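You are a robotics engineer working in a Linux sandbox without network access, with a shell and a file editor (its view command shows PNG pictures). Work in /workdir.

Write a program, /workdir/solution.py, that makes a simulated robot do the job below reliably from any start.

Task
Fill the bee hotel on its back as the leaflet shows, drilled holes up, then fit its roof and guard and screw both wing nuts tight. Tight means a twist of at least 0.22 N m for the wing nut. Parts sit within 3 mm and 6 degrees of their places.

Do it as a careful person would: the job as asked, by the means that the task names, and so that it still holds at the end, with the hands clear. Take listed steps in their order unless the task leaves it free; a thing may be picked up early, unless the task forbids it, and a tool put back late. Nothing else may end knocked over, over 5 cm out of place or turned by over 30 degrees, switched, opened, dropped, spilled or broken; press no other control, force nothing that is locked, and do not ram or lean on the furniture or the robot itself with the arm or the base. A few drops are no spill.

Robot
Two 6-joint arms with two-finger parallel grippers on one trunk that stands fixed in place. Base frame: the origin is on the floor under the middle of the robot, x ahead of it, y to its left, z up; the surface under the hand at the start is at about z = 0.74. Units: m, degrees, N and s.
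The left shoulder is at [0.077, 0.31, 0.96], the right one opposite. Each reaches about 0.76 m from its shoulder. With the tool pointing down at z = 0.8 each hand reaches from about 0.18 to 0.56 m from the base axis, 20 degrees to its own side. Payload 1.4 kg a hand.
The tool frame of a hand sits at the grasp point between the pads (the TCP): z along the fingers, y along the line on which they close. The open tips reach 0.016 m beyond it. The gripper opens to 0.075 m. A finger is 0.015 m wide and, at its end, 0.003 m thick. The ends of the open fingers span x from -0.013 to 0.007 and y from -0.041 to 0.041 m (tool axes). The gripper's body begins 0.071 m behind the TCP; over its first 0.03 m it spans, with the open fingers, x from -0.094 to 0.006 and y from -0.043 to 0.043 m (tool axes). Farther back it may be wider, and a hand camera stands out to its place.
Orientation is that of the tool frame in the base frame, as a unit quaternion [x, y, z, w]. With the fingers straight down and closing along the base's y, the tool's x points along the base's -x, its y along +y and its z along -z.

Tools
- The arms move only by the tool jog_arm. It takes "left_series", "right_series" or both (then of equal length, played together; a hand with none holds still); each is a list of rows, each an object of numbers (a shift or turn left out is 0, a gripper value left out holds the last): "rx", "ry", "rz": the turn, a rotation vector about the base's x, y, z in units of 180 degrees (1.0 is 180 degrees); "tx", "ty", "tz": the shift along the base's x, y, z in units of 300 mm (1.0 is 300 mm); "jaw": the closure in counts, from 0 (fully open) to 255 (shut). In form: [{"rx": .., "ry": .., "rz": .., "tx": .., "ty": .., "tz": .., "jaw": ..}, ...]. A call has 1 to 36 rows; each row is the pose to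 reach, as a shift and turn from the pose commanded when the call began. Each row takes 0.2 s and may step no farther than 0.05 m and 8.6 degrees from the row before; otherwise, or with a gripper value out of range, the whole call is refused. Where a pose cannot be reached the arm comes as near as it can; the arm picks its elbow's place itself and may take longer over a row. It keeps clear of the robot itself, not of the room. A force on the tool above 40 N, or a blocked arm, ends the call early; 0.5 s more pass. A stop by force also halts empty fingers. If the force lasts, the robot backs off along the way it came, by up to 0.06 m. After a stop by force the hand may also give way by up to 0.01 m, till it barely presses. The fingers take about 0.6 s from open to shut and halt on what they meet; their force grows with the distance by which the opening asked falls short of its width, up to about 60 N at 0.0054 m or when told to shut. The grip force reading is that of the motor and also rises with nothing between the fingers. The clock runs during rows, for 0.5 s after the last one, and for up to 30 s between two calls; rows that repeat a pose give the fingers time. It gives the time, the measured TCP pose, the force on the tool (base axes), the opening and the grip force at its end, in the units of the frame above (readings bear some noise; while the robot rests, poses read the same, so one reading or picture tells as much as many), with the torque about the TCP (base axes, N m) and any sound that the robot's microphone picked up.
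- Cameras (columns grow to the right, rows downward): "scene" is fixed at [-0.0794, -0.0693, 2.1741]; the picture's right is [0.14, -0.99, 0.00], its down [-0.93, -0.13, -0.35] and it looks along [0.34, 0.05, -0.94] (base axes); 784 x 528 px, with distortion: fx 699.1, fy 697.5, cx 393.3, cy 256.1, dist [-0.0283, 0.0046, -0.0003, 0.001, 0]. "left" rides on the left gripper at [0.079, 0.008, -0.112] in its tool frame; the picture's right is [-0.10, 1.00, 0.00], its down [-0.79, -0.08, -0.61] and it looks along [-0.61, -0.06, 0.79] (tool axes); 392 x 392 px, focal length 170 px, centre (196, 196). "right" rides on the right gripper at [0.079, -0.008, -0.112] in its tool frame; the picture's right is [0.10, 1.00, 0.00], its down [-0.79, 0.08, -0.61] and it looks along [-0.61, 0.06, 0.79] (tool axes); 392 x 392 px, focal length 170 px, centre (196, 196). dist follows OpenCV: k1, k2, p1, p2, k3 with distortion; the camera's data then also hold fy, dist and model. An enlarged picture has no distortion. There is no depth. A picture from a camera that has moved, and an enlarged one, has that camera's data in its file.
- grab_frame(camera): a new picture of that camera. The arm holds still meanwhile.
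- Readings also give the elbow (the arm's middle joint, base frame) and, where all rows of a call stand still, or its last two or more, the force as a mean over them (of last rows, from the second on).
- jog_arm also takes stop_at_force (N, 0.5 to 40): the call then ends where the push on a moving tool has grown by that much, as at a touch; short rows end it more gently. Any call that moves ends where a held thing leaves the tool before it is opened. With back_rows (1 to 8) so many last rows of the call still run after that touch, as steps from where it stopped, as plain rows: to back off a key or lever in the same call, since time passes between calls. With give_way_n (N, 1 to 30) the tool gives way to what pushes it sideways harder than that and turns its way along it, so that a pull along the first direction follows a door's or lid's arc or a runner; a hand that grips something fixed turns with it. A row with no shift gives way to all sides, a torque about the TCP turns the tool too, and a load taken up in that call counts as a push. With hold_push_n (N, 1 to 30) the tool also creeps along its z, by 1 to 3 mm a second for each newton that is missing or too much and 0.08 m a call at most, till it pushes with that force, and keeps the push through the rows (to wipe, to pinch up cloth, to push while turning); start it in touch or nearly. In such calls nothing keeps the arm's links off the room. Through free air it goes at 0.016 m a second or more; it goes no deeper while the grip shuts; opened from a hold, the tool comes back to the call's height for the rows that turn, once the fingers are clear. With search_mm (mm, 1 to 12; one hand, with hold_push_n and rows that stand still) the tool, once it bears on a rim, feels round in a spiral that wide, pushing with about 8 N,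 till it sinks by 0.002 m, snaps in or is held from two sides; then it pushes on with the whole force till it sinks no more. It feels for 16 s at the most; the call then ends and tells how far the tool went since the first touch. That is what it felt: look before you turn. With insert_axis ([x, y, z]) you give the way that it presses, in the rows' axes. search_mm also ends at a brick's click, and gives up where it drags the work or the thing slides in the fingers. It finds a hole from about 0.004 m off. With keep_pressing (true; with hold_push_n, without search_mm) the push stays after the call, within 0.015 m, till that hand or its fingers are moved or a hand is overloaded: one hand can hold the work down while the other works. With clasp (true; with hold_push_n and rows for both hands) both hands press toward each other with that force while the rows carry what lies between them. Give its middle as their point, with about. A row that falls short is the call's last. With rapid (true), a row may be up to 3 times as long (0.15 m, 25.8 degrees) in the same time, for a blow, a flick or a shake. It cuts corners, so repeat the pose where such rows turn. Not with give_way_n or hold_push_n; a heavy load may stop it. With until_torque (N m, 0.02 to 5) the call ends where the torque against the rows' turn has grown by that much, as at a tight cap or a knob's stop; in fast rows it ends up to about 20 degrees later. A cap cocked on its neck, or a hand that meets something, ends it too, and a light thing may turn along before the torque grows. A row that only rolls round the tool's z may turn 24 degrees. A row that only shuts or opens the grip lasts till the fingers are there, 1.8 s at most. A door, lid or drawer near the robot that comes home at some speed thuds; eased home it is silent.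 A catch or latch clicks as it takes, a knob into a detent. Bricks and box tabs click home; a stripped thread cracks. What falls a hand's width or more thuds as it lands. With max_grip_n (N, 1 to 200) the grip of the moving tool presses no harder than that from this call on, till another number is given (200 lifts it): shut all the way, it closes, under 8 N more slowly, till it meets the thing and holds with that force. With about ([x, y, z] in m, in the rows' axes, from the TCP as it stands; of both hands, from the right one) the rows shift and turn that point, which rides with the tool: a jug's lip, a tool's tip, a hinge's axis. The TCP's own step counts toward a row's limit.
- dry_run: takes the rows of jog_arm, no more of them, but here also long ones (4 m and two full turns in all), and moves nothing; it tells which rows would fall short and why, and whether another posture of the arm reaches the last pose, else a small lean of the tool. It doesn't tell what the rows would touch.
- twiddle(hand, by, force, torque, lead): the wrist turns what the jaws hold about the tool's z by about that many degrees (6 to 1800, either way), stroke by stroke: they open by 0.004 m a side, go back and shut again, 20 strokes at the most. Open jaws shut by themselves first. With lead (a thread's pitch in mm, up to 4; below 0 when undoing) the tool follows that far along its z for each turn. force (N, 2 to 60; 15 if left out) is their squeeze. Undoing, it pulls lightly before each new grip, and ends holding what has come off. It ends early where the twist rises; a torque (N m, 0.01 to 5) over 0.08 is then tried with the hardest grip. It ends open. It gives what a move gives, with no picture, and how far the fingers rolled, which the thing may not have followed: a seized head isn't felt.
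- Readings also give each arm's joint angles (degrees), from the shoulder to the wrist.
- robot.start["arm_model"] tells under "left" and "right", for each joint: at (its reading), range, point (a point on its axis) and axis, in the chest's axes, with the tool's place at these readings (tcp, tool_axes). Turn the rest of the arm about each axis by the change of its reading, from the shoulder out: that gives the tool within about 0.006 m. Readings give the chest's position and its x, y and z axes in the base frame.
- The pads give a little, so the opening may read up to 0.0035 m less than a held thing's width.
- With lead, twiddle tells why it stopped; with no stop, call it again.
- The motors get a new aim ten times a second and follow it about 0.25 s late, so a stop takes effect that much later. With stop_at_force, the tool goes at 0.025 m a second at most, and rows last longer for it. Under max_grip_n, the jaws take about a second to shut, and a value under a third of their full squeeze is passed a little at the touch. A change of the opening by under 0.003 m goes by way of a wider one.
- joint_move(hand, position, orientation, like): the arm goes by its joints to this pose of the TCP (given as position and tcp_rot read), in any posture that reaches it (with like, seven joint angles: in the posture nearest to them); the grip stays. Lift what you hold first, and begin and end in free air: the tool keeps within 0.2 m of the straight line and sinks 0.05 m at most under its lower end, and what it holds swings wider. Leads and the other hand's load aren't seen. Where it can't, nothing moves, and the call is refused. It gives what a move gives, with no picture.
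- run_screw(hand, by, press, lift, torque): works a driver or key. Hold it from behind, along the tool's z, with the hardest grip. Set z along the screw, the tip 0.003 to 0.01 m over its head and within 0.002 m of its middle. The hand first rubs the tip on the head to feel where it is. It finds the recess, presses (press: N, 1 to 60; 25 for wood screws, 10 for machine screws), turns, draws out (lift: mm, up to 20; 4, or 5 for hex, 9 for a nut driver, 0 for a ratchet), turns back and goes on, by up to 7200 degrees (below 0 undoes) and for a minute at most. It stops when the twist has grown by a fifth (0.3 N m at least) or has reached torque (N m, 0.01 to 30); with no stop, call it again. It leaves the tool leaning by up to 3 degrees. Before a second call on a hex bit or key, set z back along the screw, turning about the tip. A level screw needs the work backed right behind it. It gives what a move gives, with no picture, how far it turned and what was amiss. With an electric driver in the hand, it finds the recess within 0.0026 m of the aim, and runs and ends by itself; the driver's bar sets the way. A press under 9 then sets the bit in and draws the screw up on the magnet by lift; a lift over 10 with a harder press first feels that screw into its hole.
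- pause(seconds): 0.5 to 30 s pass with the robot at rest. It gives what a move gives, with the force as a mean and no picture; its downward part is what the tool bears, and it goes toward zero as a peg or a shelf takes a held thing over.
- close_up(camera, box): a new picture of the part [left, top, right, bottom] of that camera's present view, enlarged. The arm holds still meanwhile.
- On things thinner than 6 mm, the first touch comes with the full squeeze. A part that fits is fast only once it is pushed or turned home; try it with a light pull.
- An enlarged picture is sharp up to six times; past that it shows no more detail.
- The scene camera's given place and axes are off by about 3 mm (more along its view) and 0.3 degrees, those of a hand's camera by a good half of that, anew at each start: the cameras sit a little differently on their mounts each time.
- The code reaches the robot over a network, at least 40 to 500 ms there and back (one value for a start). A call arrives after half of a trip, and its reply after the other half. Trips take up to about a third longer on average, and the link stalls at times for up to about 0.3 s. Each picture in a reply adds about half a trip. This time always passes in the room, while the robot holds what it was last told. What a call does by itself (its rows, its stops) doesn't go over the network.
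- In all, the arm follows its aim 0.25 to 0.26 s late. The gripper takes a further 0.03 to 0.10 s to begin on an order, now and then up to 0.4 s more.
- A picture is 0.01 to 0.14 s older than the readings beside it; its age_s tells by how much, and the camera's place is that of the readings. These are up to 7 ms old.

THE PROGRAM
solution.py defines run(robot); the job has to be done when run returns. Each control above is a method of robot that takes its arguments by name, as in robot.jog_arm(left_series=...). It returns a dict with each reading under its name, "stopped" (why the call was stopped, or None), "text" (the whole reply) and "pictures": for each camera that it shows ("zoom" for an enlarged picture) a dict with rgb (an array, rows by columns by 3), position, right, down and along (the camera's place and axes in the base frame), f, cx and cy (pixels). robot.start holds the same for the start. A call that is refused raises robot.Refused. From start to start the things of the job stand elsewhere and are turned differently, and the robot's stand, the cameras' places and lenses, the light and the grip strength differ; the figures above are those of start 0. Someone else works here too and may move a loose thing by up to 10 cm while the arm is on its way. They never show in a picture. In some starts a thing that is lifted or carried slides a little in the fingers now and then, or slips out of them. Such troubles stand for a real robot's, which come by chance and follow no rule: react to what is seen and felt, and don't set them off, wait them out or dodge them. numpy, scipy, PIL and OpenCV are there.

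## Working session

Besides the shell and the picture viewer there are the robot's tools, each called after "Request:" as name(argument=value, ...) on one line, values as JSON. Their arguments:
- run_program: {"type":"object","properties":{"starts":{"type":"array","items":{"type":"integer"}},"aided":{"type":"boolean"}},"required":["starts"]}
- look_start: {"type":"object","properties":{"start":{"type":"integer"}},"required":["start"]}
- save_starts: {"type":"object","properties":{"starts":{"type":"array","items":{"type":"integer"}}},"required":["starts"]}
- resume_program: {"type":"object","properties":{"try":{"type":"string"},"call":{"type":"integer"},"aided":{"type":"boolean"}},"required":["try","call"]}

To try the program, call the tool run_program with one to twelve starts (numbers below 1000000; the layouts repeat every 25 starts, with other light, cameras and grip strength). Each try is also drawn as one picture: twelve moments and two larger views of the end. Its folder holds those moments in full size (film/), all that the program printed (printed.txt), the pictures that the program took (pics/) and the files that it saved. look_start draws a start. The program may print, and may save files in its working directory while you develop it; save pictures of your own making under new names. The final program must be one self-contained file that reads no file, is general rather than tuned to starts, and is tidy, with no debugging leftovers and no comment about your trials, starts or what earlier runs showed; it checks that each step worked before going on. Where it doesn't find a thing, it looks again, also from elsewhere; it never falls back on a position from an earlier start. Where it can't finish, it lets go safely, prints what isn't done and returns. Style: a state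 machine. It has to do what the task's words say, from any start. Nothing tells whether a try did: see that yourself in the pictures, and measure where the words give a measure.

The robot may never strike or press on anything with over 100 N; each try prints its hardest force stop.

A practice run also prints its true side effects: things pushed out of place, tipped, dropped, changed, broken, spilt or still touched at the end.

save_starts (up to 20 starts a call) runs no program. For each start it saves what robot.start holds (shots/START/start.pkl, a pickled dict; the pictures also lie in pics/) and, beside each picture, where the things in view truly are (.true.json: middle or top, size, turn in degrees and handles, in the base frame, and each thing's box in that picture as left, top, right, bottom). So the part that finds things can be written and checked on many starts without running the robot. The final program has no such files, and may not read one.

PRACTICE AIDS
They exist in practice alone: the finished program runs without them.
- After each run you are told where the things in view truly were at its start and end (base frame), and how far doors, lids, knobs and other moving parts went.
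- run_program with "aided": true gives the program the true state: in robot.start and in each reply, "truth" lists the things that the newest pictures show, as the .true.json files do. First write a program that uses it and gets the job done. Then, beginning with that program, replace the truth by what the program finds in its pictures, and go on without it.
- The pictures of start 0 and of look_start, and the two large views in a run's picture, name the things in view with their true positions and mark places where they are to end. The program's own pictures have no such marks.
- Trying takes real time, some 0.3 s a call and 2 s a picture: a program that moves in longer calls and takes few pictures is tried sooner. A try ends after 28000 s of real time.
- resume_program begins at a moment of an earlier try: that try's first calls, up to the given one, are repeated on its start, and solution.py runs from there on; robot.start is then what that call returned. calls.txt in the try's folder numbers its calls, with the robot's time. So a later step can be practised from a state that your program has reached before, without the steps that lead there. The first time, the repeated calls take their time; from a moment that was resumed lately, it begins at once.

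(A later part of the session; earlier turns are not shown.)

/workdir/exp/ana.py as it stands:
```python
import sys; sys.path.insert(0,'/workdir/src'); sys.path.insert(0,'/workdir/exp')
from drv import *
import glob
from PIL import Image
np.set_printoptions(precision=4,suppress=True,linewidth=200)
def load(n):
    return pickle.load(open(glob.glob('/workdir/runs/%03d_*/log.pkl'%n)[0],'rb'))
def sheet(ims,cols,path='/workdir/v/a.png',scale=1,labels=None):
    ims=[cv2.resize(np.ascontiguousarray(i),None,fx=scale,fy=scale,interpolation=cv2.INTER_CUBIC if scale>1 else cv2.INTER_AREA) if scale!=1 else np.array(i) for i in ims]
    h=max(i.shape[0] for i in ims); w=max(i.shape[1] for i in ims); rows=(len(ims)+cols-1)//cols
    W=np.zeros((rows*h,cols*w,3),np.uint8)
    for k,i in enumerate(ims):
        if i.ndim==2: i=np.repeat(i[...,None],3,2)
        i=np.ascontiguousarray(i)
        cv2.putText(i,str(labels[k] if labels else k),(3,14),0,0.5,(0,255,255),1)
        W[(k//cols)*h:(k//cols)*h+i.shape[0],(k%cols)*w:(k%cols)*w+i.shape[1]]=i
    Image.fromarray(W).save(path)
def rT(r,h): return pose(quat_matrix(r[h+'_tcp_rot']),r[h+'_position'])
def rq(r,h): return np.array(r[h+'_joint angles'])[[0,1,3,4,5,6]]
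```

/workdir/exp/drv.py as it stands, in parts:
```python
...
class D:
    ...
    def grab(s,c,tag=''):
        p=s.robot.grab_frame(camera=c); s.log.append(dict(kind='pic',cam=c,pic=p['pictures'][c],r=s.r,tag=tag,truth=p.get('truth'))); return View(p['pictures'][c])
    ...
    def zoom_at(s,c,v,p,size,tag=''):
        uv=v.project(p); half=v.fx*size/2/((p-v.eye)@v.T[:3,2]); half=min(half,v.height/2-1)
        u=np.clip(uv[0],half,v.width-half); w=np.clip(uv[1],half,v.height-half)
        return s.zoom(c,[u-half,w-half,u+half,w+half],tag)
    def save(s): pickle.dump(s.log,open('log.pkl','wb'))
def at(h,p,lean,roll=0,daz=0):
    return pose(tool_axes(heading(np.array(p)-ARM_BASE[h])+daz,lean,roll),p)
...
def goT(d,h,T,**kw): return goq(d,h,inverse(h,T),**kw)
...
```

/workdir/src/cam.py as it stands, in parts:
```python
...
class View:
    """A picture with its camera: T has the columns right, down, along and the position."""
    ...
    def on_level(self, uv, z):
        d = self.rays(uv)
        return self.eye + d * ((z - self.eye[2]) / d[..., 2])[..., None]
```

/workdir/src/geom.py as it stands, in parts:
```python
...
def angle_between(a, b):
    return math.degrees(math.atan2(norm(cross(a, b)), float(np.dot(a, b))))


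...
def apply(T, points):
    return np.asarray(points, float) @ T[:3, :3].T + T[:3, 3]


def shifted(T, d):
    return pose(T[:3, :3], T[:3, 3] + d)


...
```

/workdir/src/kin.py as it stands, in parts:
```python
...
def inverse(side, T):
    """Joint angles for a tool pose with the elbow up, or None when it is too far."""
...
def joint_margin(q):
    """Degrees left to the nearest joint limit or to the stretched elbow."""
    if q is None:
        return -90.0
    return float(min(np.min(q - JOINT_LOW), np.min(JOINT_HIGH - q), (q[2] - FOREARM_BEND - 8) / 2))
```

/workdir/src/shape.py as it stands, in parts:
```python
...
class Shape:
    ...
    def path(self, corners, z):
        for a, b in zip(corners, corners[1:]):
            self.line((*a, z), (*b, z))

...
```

View /workdir/v/a.png

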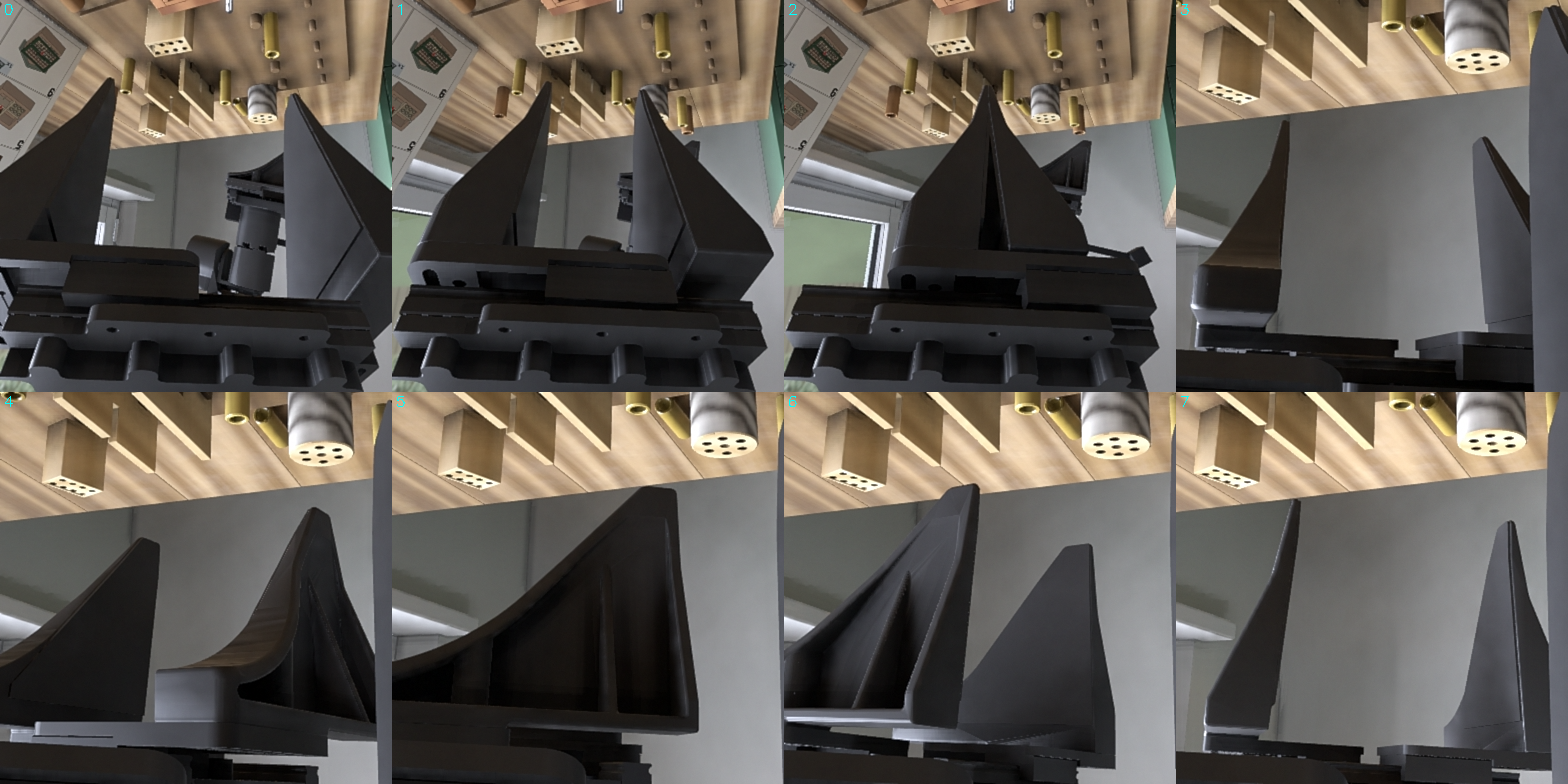

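View /workdir/v/b.png

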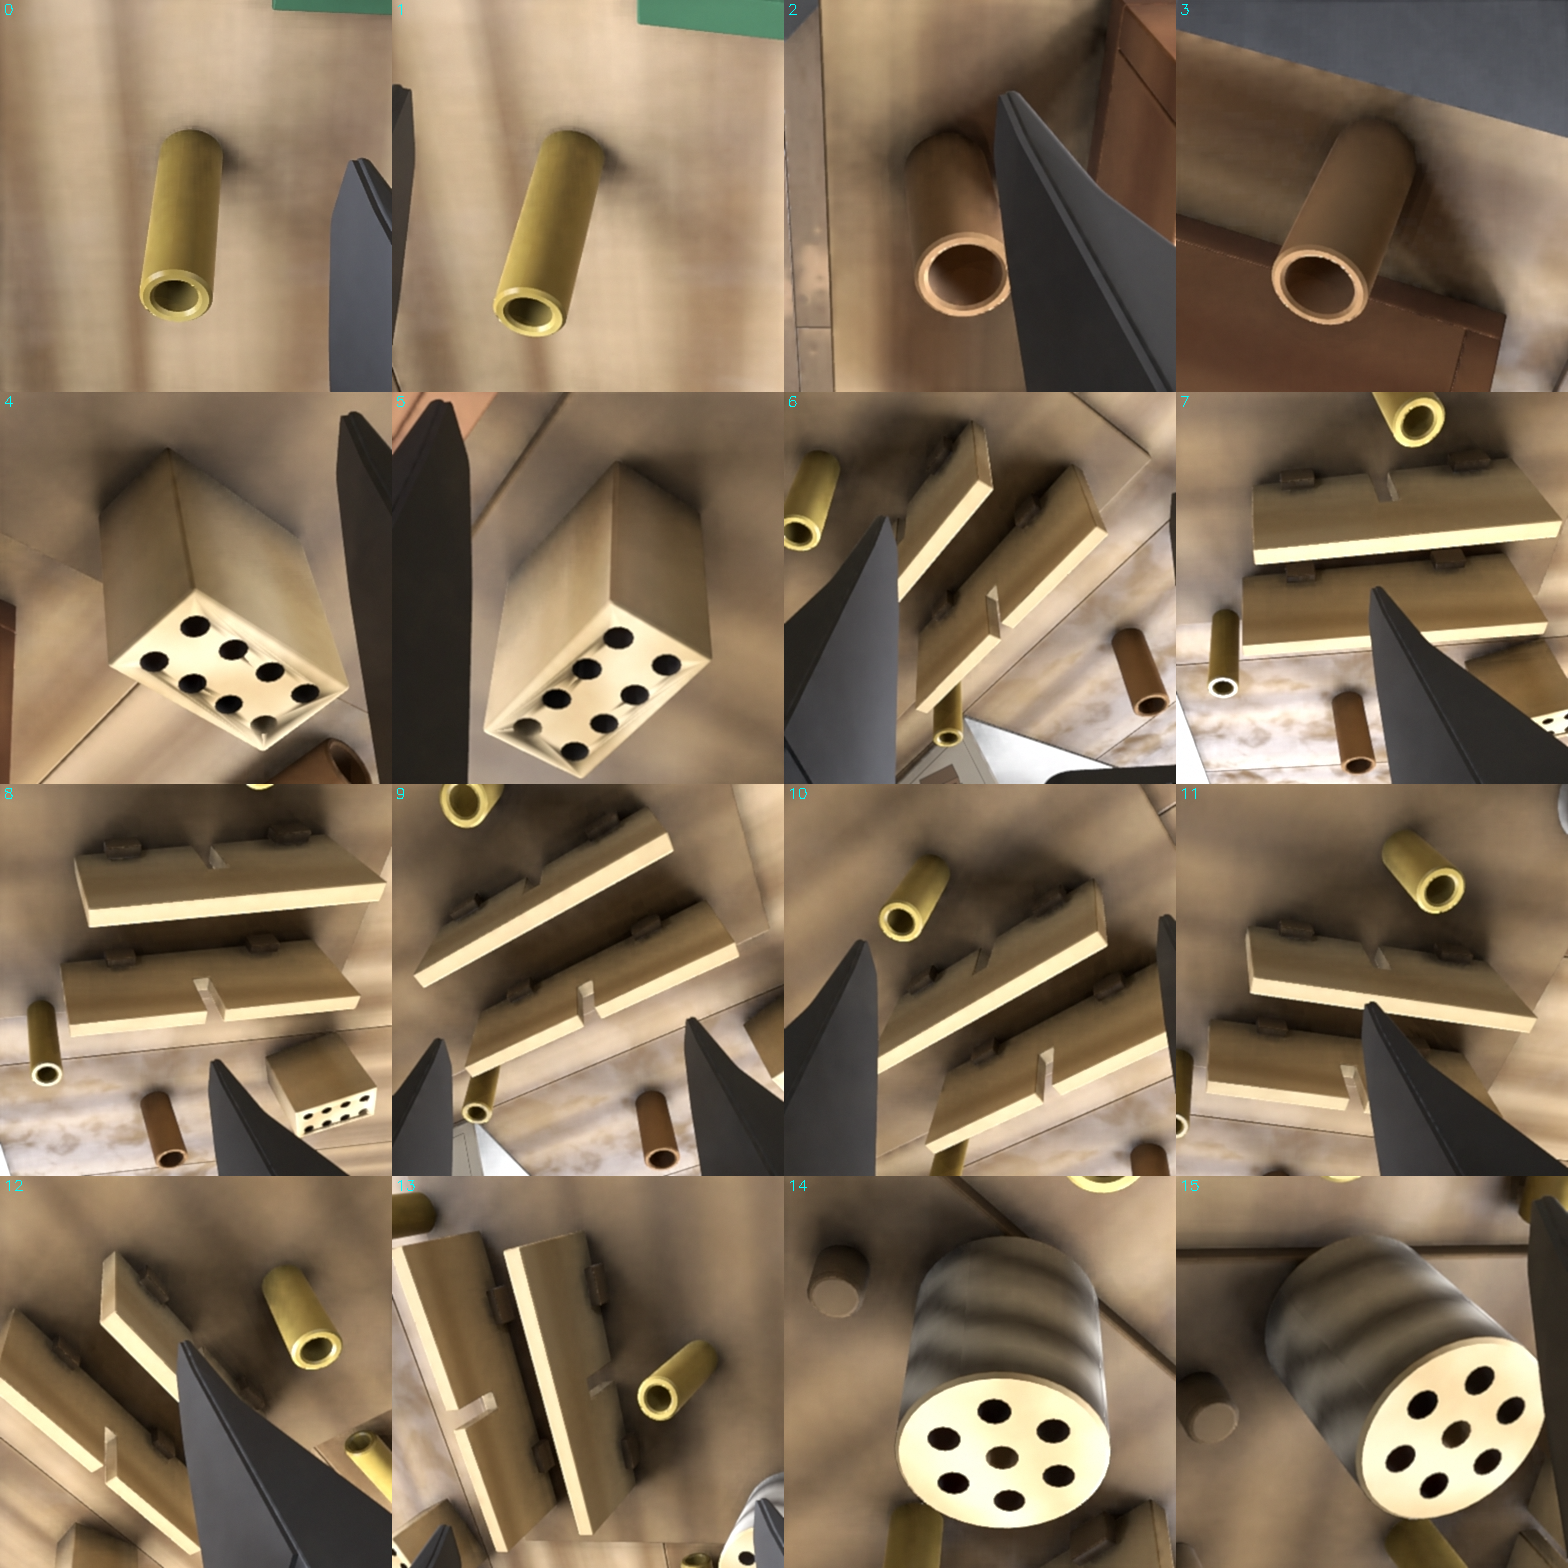

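```bash
cd /workdir; cat > solution.py <<'EOF'
import sys; sys.path.insert(0,'/workdir/exp')
from drv import *
def run(robot):
    d=D(robot); truth={}; h='right'
    for p in (vec(.3,-.3,.98),vec(.35,-.5,.95),vec(.45,-.45,.92)):
        goT(d,h,at(h,p,5)); d.grab(h,'survey')
        for t in d.log[-1]['truth']: truth[(t['name'],tuple(t['centre']))]=t
    rng=np.random.default_rng(1)
    for t in sorted(truth.values(),key=lambda t:t['centre'][1]):
        c=np.array(t['centre']); name=t['name']
        if not any(k in name for k in ('roof','guard','nut')): continue
        print(t); size=max(t['size']); k=0; big=size>0.1; tries=0
        while k<(10 if big else 6) and tries<8000:
            tries+=1
            p=vec(c[0]+rng.uniform(-.14,.14),c[1]+rng.uniform(-.14,.14),rng.uniform(0.885,0.94) if 'roof' in name else rng.uniform(0.85,0.88))
            T=at(h,p,rng.uniform(-15,30),rng.uniform(-115,115),rng.uniform(-60,60))
            if joint_margin(inverse(h,T))<4: continue
            cam=apply(T,vec(.079,0,-.113)); al=T[:3,:3]@vec(-.55,0,.83)
            if cam[2]<0.91 or angle_between(al,c-cam)>20: continue
            k+=1
            goT(d,h,shifted(d.cmd[h],Z*0.0)); goT(d,h,T,hold=1)
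            v=d.grab(h,'full')
            d.zoom_at(h,v,c,size*1.25+0.03,name); d.log[-1]['thing']=t
    d.save()
EOF
cat > t1.py <<'EOF'
from exp.ana import *
L=load(8)
zs=[e for e in L if e['kind']=='zoom']
print([e['tag'] for e in zs])
sheet([e['pic']['rgb'] for e in zs if 'nut' not in e['tag']][2:18],4)
sheet([e['pic']['rgb'] for e in zs if 'nut' in e['tag']][::2],3,'v/b.png')
EOF
```

```text
(no output)
```

Request:
run_program(starts=[7], aided=true)

```text
start 7: the program ran to its end; ended at 6 s after 6 calls; force stops 0; side effects: none; picture: runs/008_start7/film.png
truly, at the start (base frame, m): hotel case middle [0.367, -0.019, 0.787], turned -91.0 degrees; long divider middle [0.555, 0.29, 0.777], turned -90.0 degrees; short divider middle [0.5, 0.29, 0.777], turned -90.0 degrees; bamboo cane middle [0.352, 0.181, 0.777], turned 74.0 degrees; bamboo cane middle [0.451, 0.29, 0.777], turned 155.0 degrees; bamboo cane middle [0.468, 0.429, 0.748], turned -179.0 degrees; bamboo cane middle [0.582, 0.203, 0.777], turned 94.0 degrees; bamboo cane middle [0.372, 0.439, 0.769], turned -159.0 degrees; bamboo cane middle [0.553, -0.107, 0.769], turned -127.0 degrees; nesting tube middle [0.371, 0.482, 0.769], turned -19.0 degrees; nesting tube middle [0.25, 0.018, 0.769], turned 111.0 degrees; nesting tube middle [0.566, 0.041, 0.751], turned -5.0 degrees; nesting tube middle [0.679, 0.282, 0.769], turned -114.0 degrees; drilled block middle [0.649, 0.389, 0.769], turned -161.0 degrees; drilled block middle [0.463, 0.122, 0.777], turned 85.0 degrees; birch log middle [0.411, 0.372, 0.777], turned -158.0 degrees
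truly, at the end (base frame, m): hotel case middle [0.367, -0.019, 0.787], turned -91.0 degrees; long divider middle [0.555, 0.29, 0.777], turned -90.0 degrees; short divider middle [0.5, 0.29, 0.777], turned -90.0 degrees; bamboo cane middle [0.352, 0.181, 0.777], turned 74.0 degrees; bamboo cane middle [0.451, 0.29, 0.777], turned 155.0 degrees; bamboo cane middle [0.468, 0.429, 0.748], turned -179.0 degrees; bamboo cane middle [0.582, 0.203, 0.777], turned 94.0 degrees; bamboo cane middle [0.372, 0.439, 0.769], turned -159.0 degrees; bamboo cane middle [0.553, -0.107, 0.769], turned -127.0 degrees; nesting tube middle [0.371, 0.482, 0.769], turned -19.0 degrees; nesting tube middle [0.25, 0.018, 0.769], turned 111.0 degrees; nesting tube middle [0.566, 0.041, 0.751], turned -5.0 degrees; nesting tube middle [0.679, 0.282, 0.769], turned -114.0 degrees; drilled block middle [0.649, 0.389, 0.769], turned -161.0 degrees; drilled block middle [0.463, 0.122, 0.777], turned 85.0 degrees; birch log middle [0.411, 0.372, 0.777], turned -158.0 degrees
```

```bash
cd /workdir; python3 t1.py
```

```text
[]Traceback (most recent call last):
  File "/workdir/t1.py", line 5, in <module>
    sheet([e['pic']['rgb'] for e in zs if 'nut' not in e['tag']][2:18],4)
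    ~~~~~^^^^^^^^^^^^^^^^^^^^^^^^^^^^^^^^^^^^^^^^^^^^^^^^^^^^^^^^^^^^^^^^
  File "/workdir/exp/ana.py", line 10, in sheet
    h=max(i.shape[0] for i in ims); w=max(i.shape[1] for i in ims); rows=(len(ims)+cols-1)//cols
ValueError: max() iterable argument is empty
```

View /workdir/v/a.png

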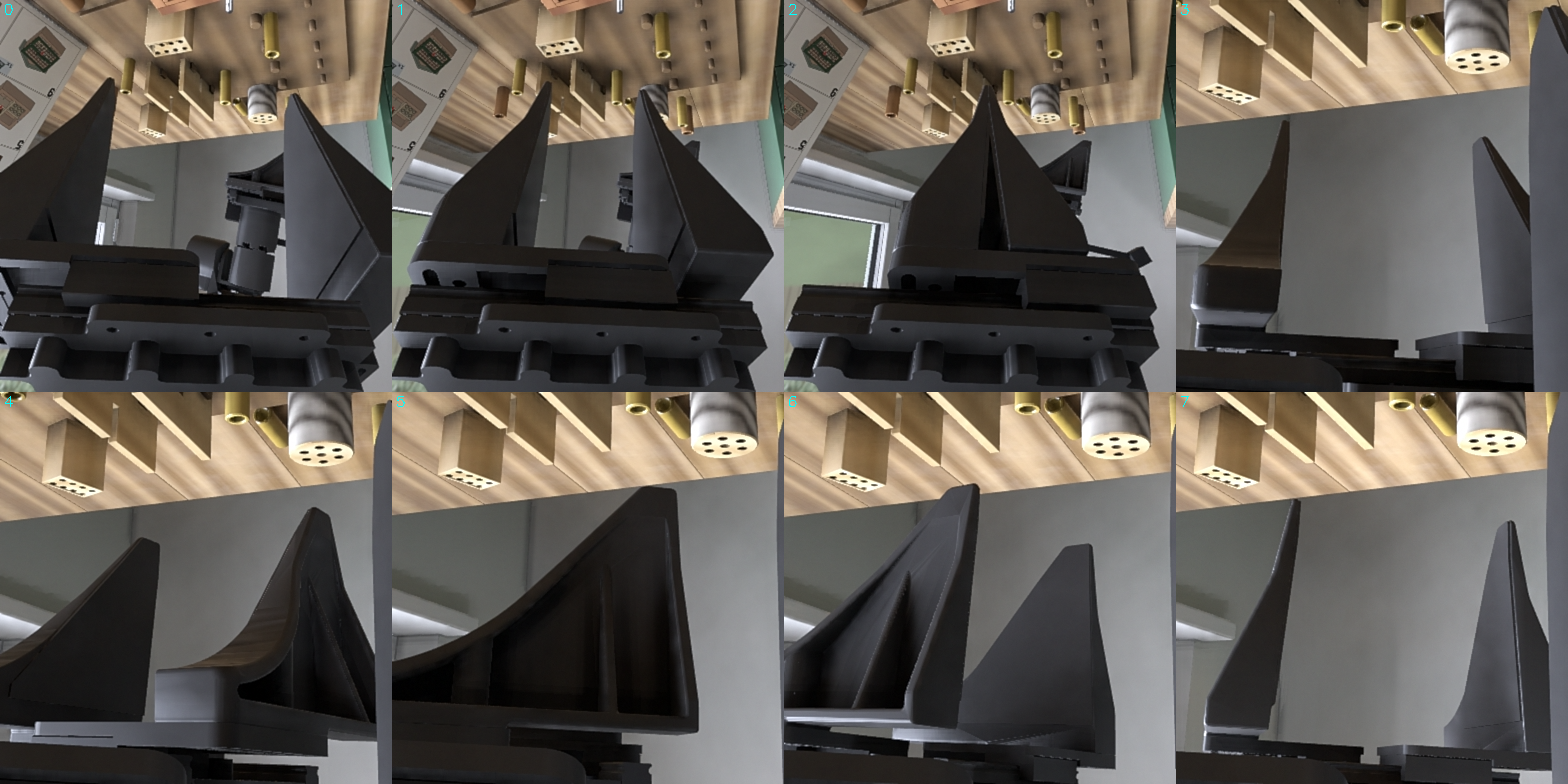

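View /workdir/v/b.png

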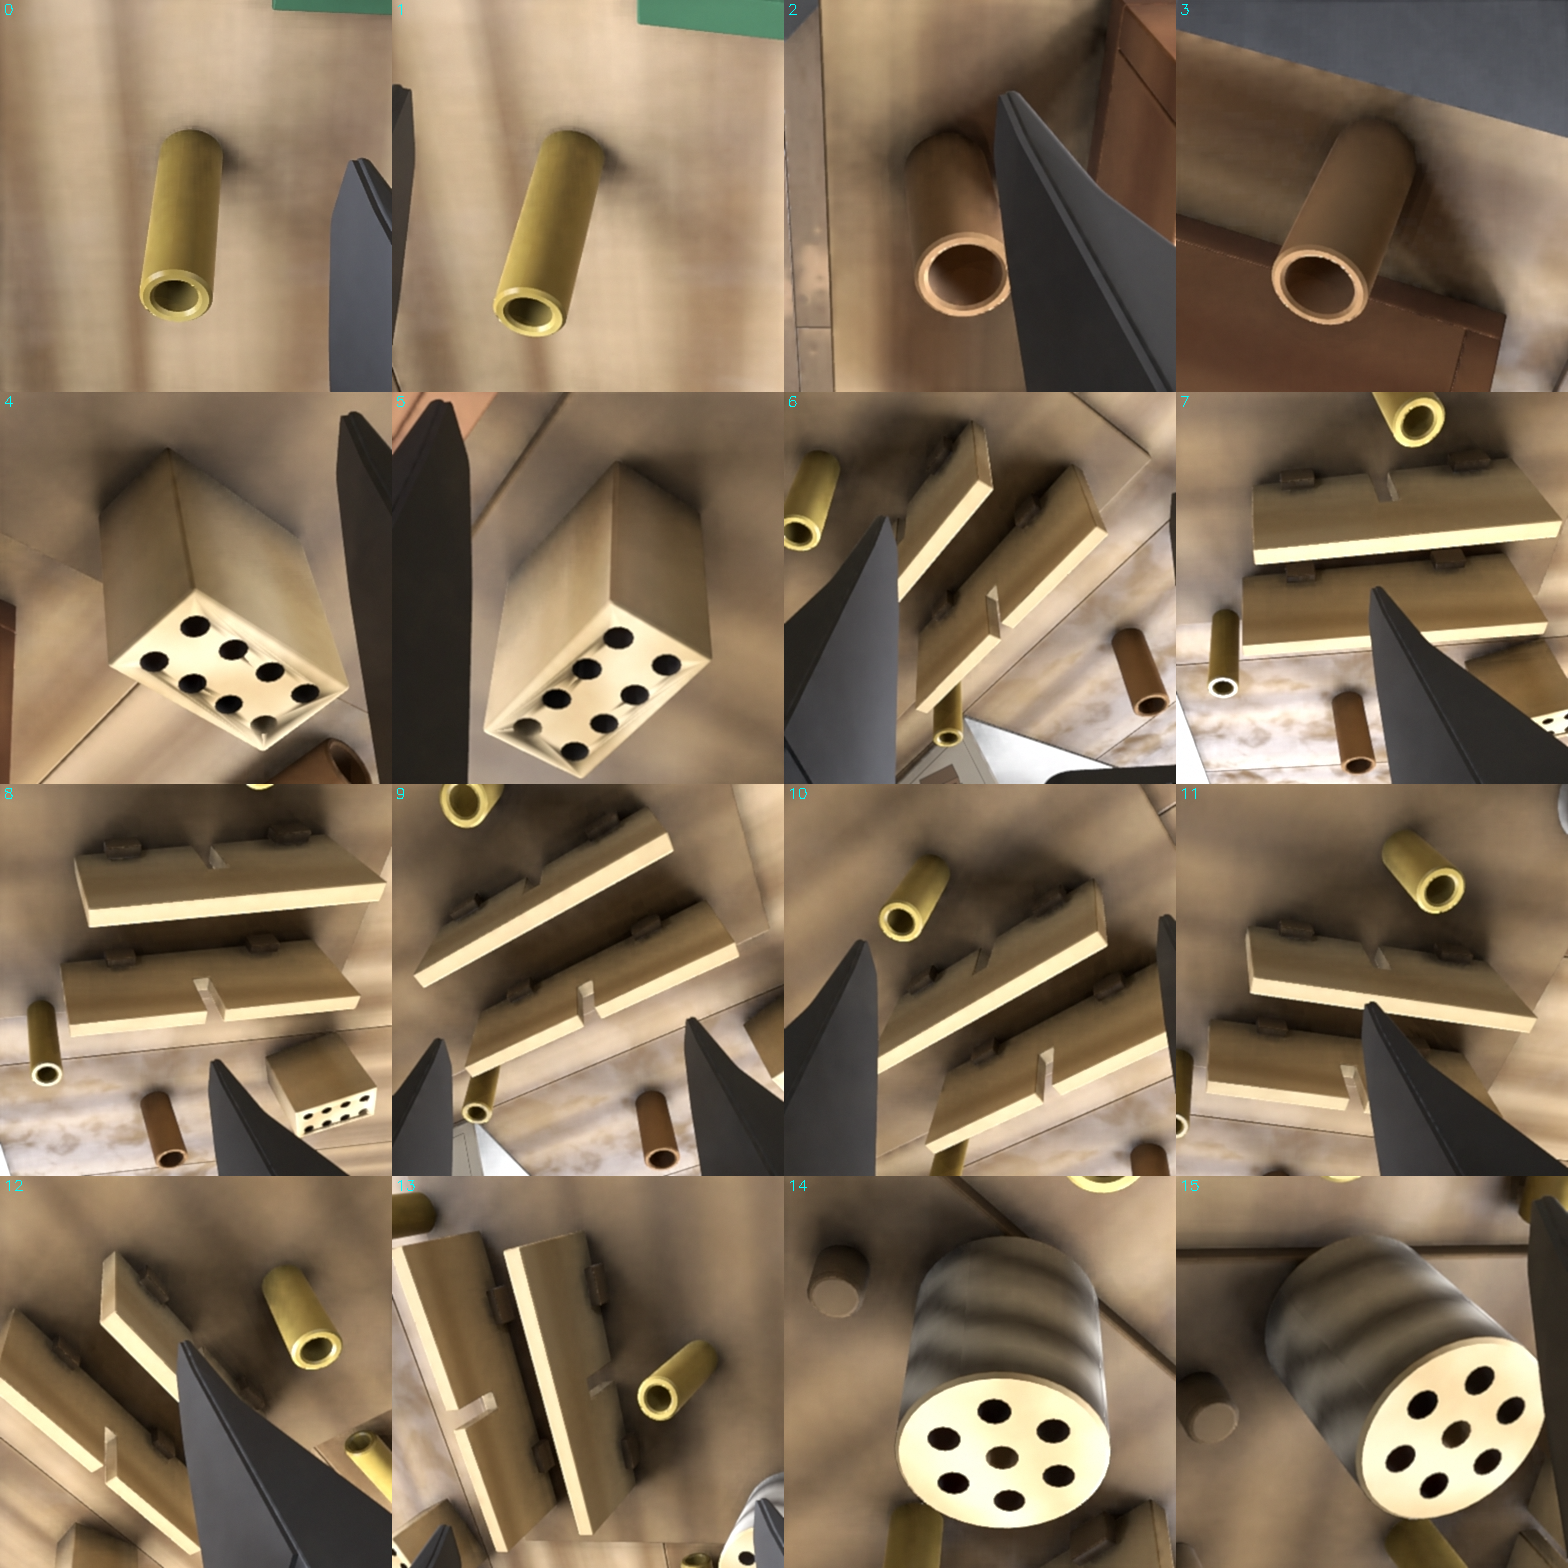

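```bash
cd /workdir
python3 -c "
from exp.ana import *
s=pickle.load(open('shots/7/start.pkl','rb')); v=View(s['pictures']['scene'])
print(v.on_level([[574,386],[484,452],[463,327]],0.755))
L=load(8)
for e in L:
  if e['kind']=='pic': print([t['name'] for t in e['truth']][-3:],len(e['truth']))
"
python3 - <<'EOF'
s=open('/workdir/solution.py').read()
s=s.replace("    rng=np","""    v=View(robot.start['pictures']['scene']); P=v.on_level([[574,386],[484,452],[463,327]],0.755)
    truth={0:dict(name='nut',centre=P[0],size=[.03]),1:dict(name='nut',centre=P[1],size=[.03]),2:dict(name='guard',centre=P[2],size=[.19]),3:dict(name='roof',centre=[0.575,-0.441,0.791],size=[.19])}
    rng=np""").replace("print(t); ","").replace("    d.save()","""    d.save()
    print({str(t) for e in d.log for t in (e.get('truth') or []) if any(k in t['name'] for k in ('roof','guard','nut'))})""")
open('/workdir/solution.py','w').write(s)
EOF
```

```text
[[ 0.4429 -0.4851  0.755 ]
 [ 0.234  -0.3826  0.755 ]
 [ 0.4367 -0.2274  0.755 ]]
['drilled block', 'drilled block', 'birch log'] 16
['drilled block', 'drilled block', 'birch log'] 16
['drilled block', 'drilled block', 'birch log'] 16
```

Request:
run_program(starts=[7], aided=true)

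```text
start 7: the program ran to its end; ended at 140 s after 134 calls; force stops 0; side effects: none; picture: runs/009_start7/film.png
truly, at the start (base frame, m): hotel case middle [0.367, -0.019, 0.787], turned -91.0 degrees; long divider middle [0.555, 0.29, 0.777], turned -90.0 degrees; short divider middle [0.5, 0.29, 0.777], turned -90.0 degrees; bamboo cane middle [0.352, 0.181, 0.777], turned 74.0 degrees; bamboo cane middle [0.451, 0.29, 0.777], turned 155.0 degrees; bamboo cane middle [0.468, 0.429, 0.748], turned -179.0 degrees; bamboo cane middle [0.582, 0.203, 0.777], turned 94.0 degrees; bamboo cane middle [0.372, 0.439, 0.769], turned -159.0 degrees; bamboo cane middle [0.553, -0.107, 0.769], turned -127.0 degrees; nesting tube middle [0.371, 0.482, 0.769], turned -19.0 degrees; nesting tube middle [0.25, 0.018, 0.769], turned 111.0 degrees; nesting tube middle [0.566, 0.041, 0.751], turned -5.0 degrees; nesting tube middle [0.679, 0.282, 0.769], turned -114.0 degrees; drilled block middle [0.649, 0.389, 0.769], turned -161.0 degrees; drilled block middle [0.463, 0.122, 0.777], turned 85.0 degrees; birch log middle [0.411, 0.372, 0.777], turned -158.0 degrees
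truly, at the end (base frame, m): hotel case middle [0.367, -0.019, 0.787], turned -91.0 degrees; long divider middle [0.555, 0.29, 0.777], turned -90.0 degrees; short divider middle [0.5, 0.29, 0.777], turned -90.0 degrees; bamboo cane middle [0.352, 0.181, 0.777], turned 74.0 degrees; bamboo cane middle [0.451, 0.29, 0.777], turned 155.0 degrees; bamboo cane middle [0.468, 0.429, 0.748], turned -179.0 degrees; bamboo cane middle [0.582, 0.203, 0.777], turned 94.0 degrees; bamboo cane middle [0.372, 0.439, 0.769], turned -159.0 degrees; bamboo cane middle [0.553, -0.107, 0.769], turned -127.0 degrees; nesting tube middle [0.371, 0.482, 0.769], turned -19.0 degrees; nesting tube middle [0.25, 0.018, 0.769], turned 111.0 degrees; nesting tube middle [0.566, 0.041, 0.751], turned -5.0 degrees; nesting tube middle [0.679, 0.282, 0.769], turned -114.0 degrees; drilled block middle [0.649, 0.389, 0.769], turned -161.0 degrees; drilled block middle [0.463, 0.122, 0.777], turned 85.0 degrees; birch log middle [0.411, 0.372, 0.777], turned -158.0 degrees
right hand out of reach, approached as far as the arm can row 8 (row 8: the arm would meet the robot's body; short by 0.028 m and 7.0 degrees)
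right hand out of reach, approached as far as the arm can row 3 (row 3: the arm would meet the robot's body; short by 0.008 m and 4.0 degrees)
right hand out of reach, approached as far as the arm can row 2 (row 2: the arm would meet the robot's body; short by 0.019 m and 3.0 degrees)
right hand out of reach, approached as far as the arm can row 13 (row 13: the arm would meet the robot's body; short by 0.01 m and 7.0 degrees)
set()
```

```bash
cd /workdir; sed -i 's/load(8)/load(9)/' t1.py; python3 t1.py
```

```text
['nut', 'nut', 'nut', 'nut', 'nut', 'nut', 'roof', 'roof', 'roof', 'roof', 'roof', 'roof', 'roof', 'roof', 'roof', 'roof', 'nut', 'nut', 'nut', 'nut', 'nut', 'nut', 'guard', 'guard', 'guard', 'guard', 'guard', 'guard', 'guard', 'guard', 'guard', 'guard']
```

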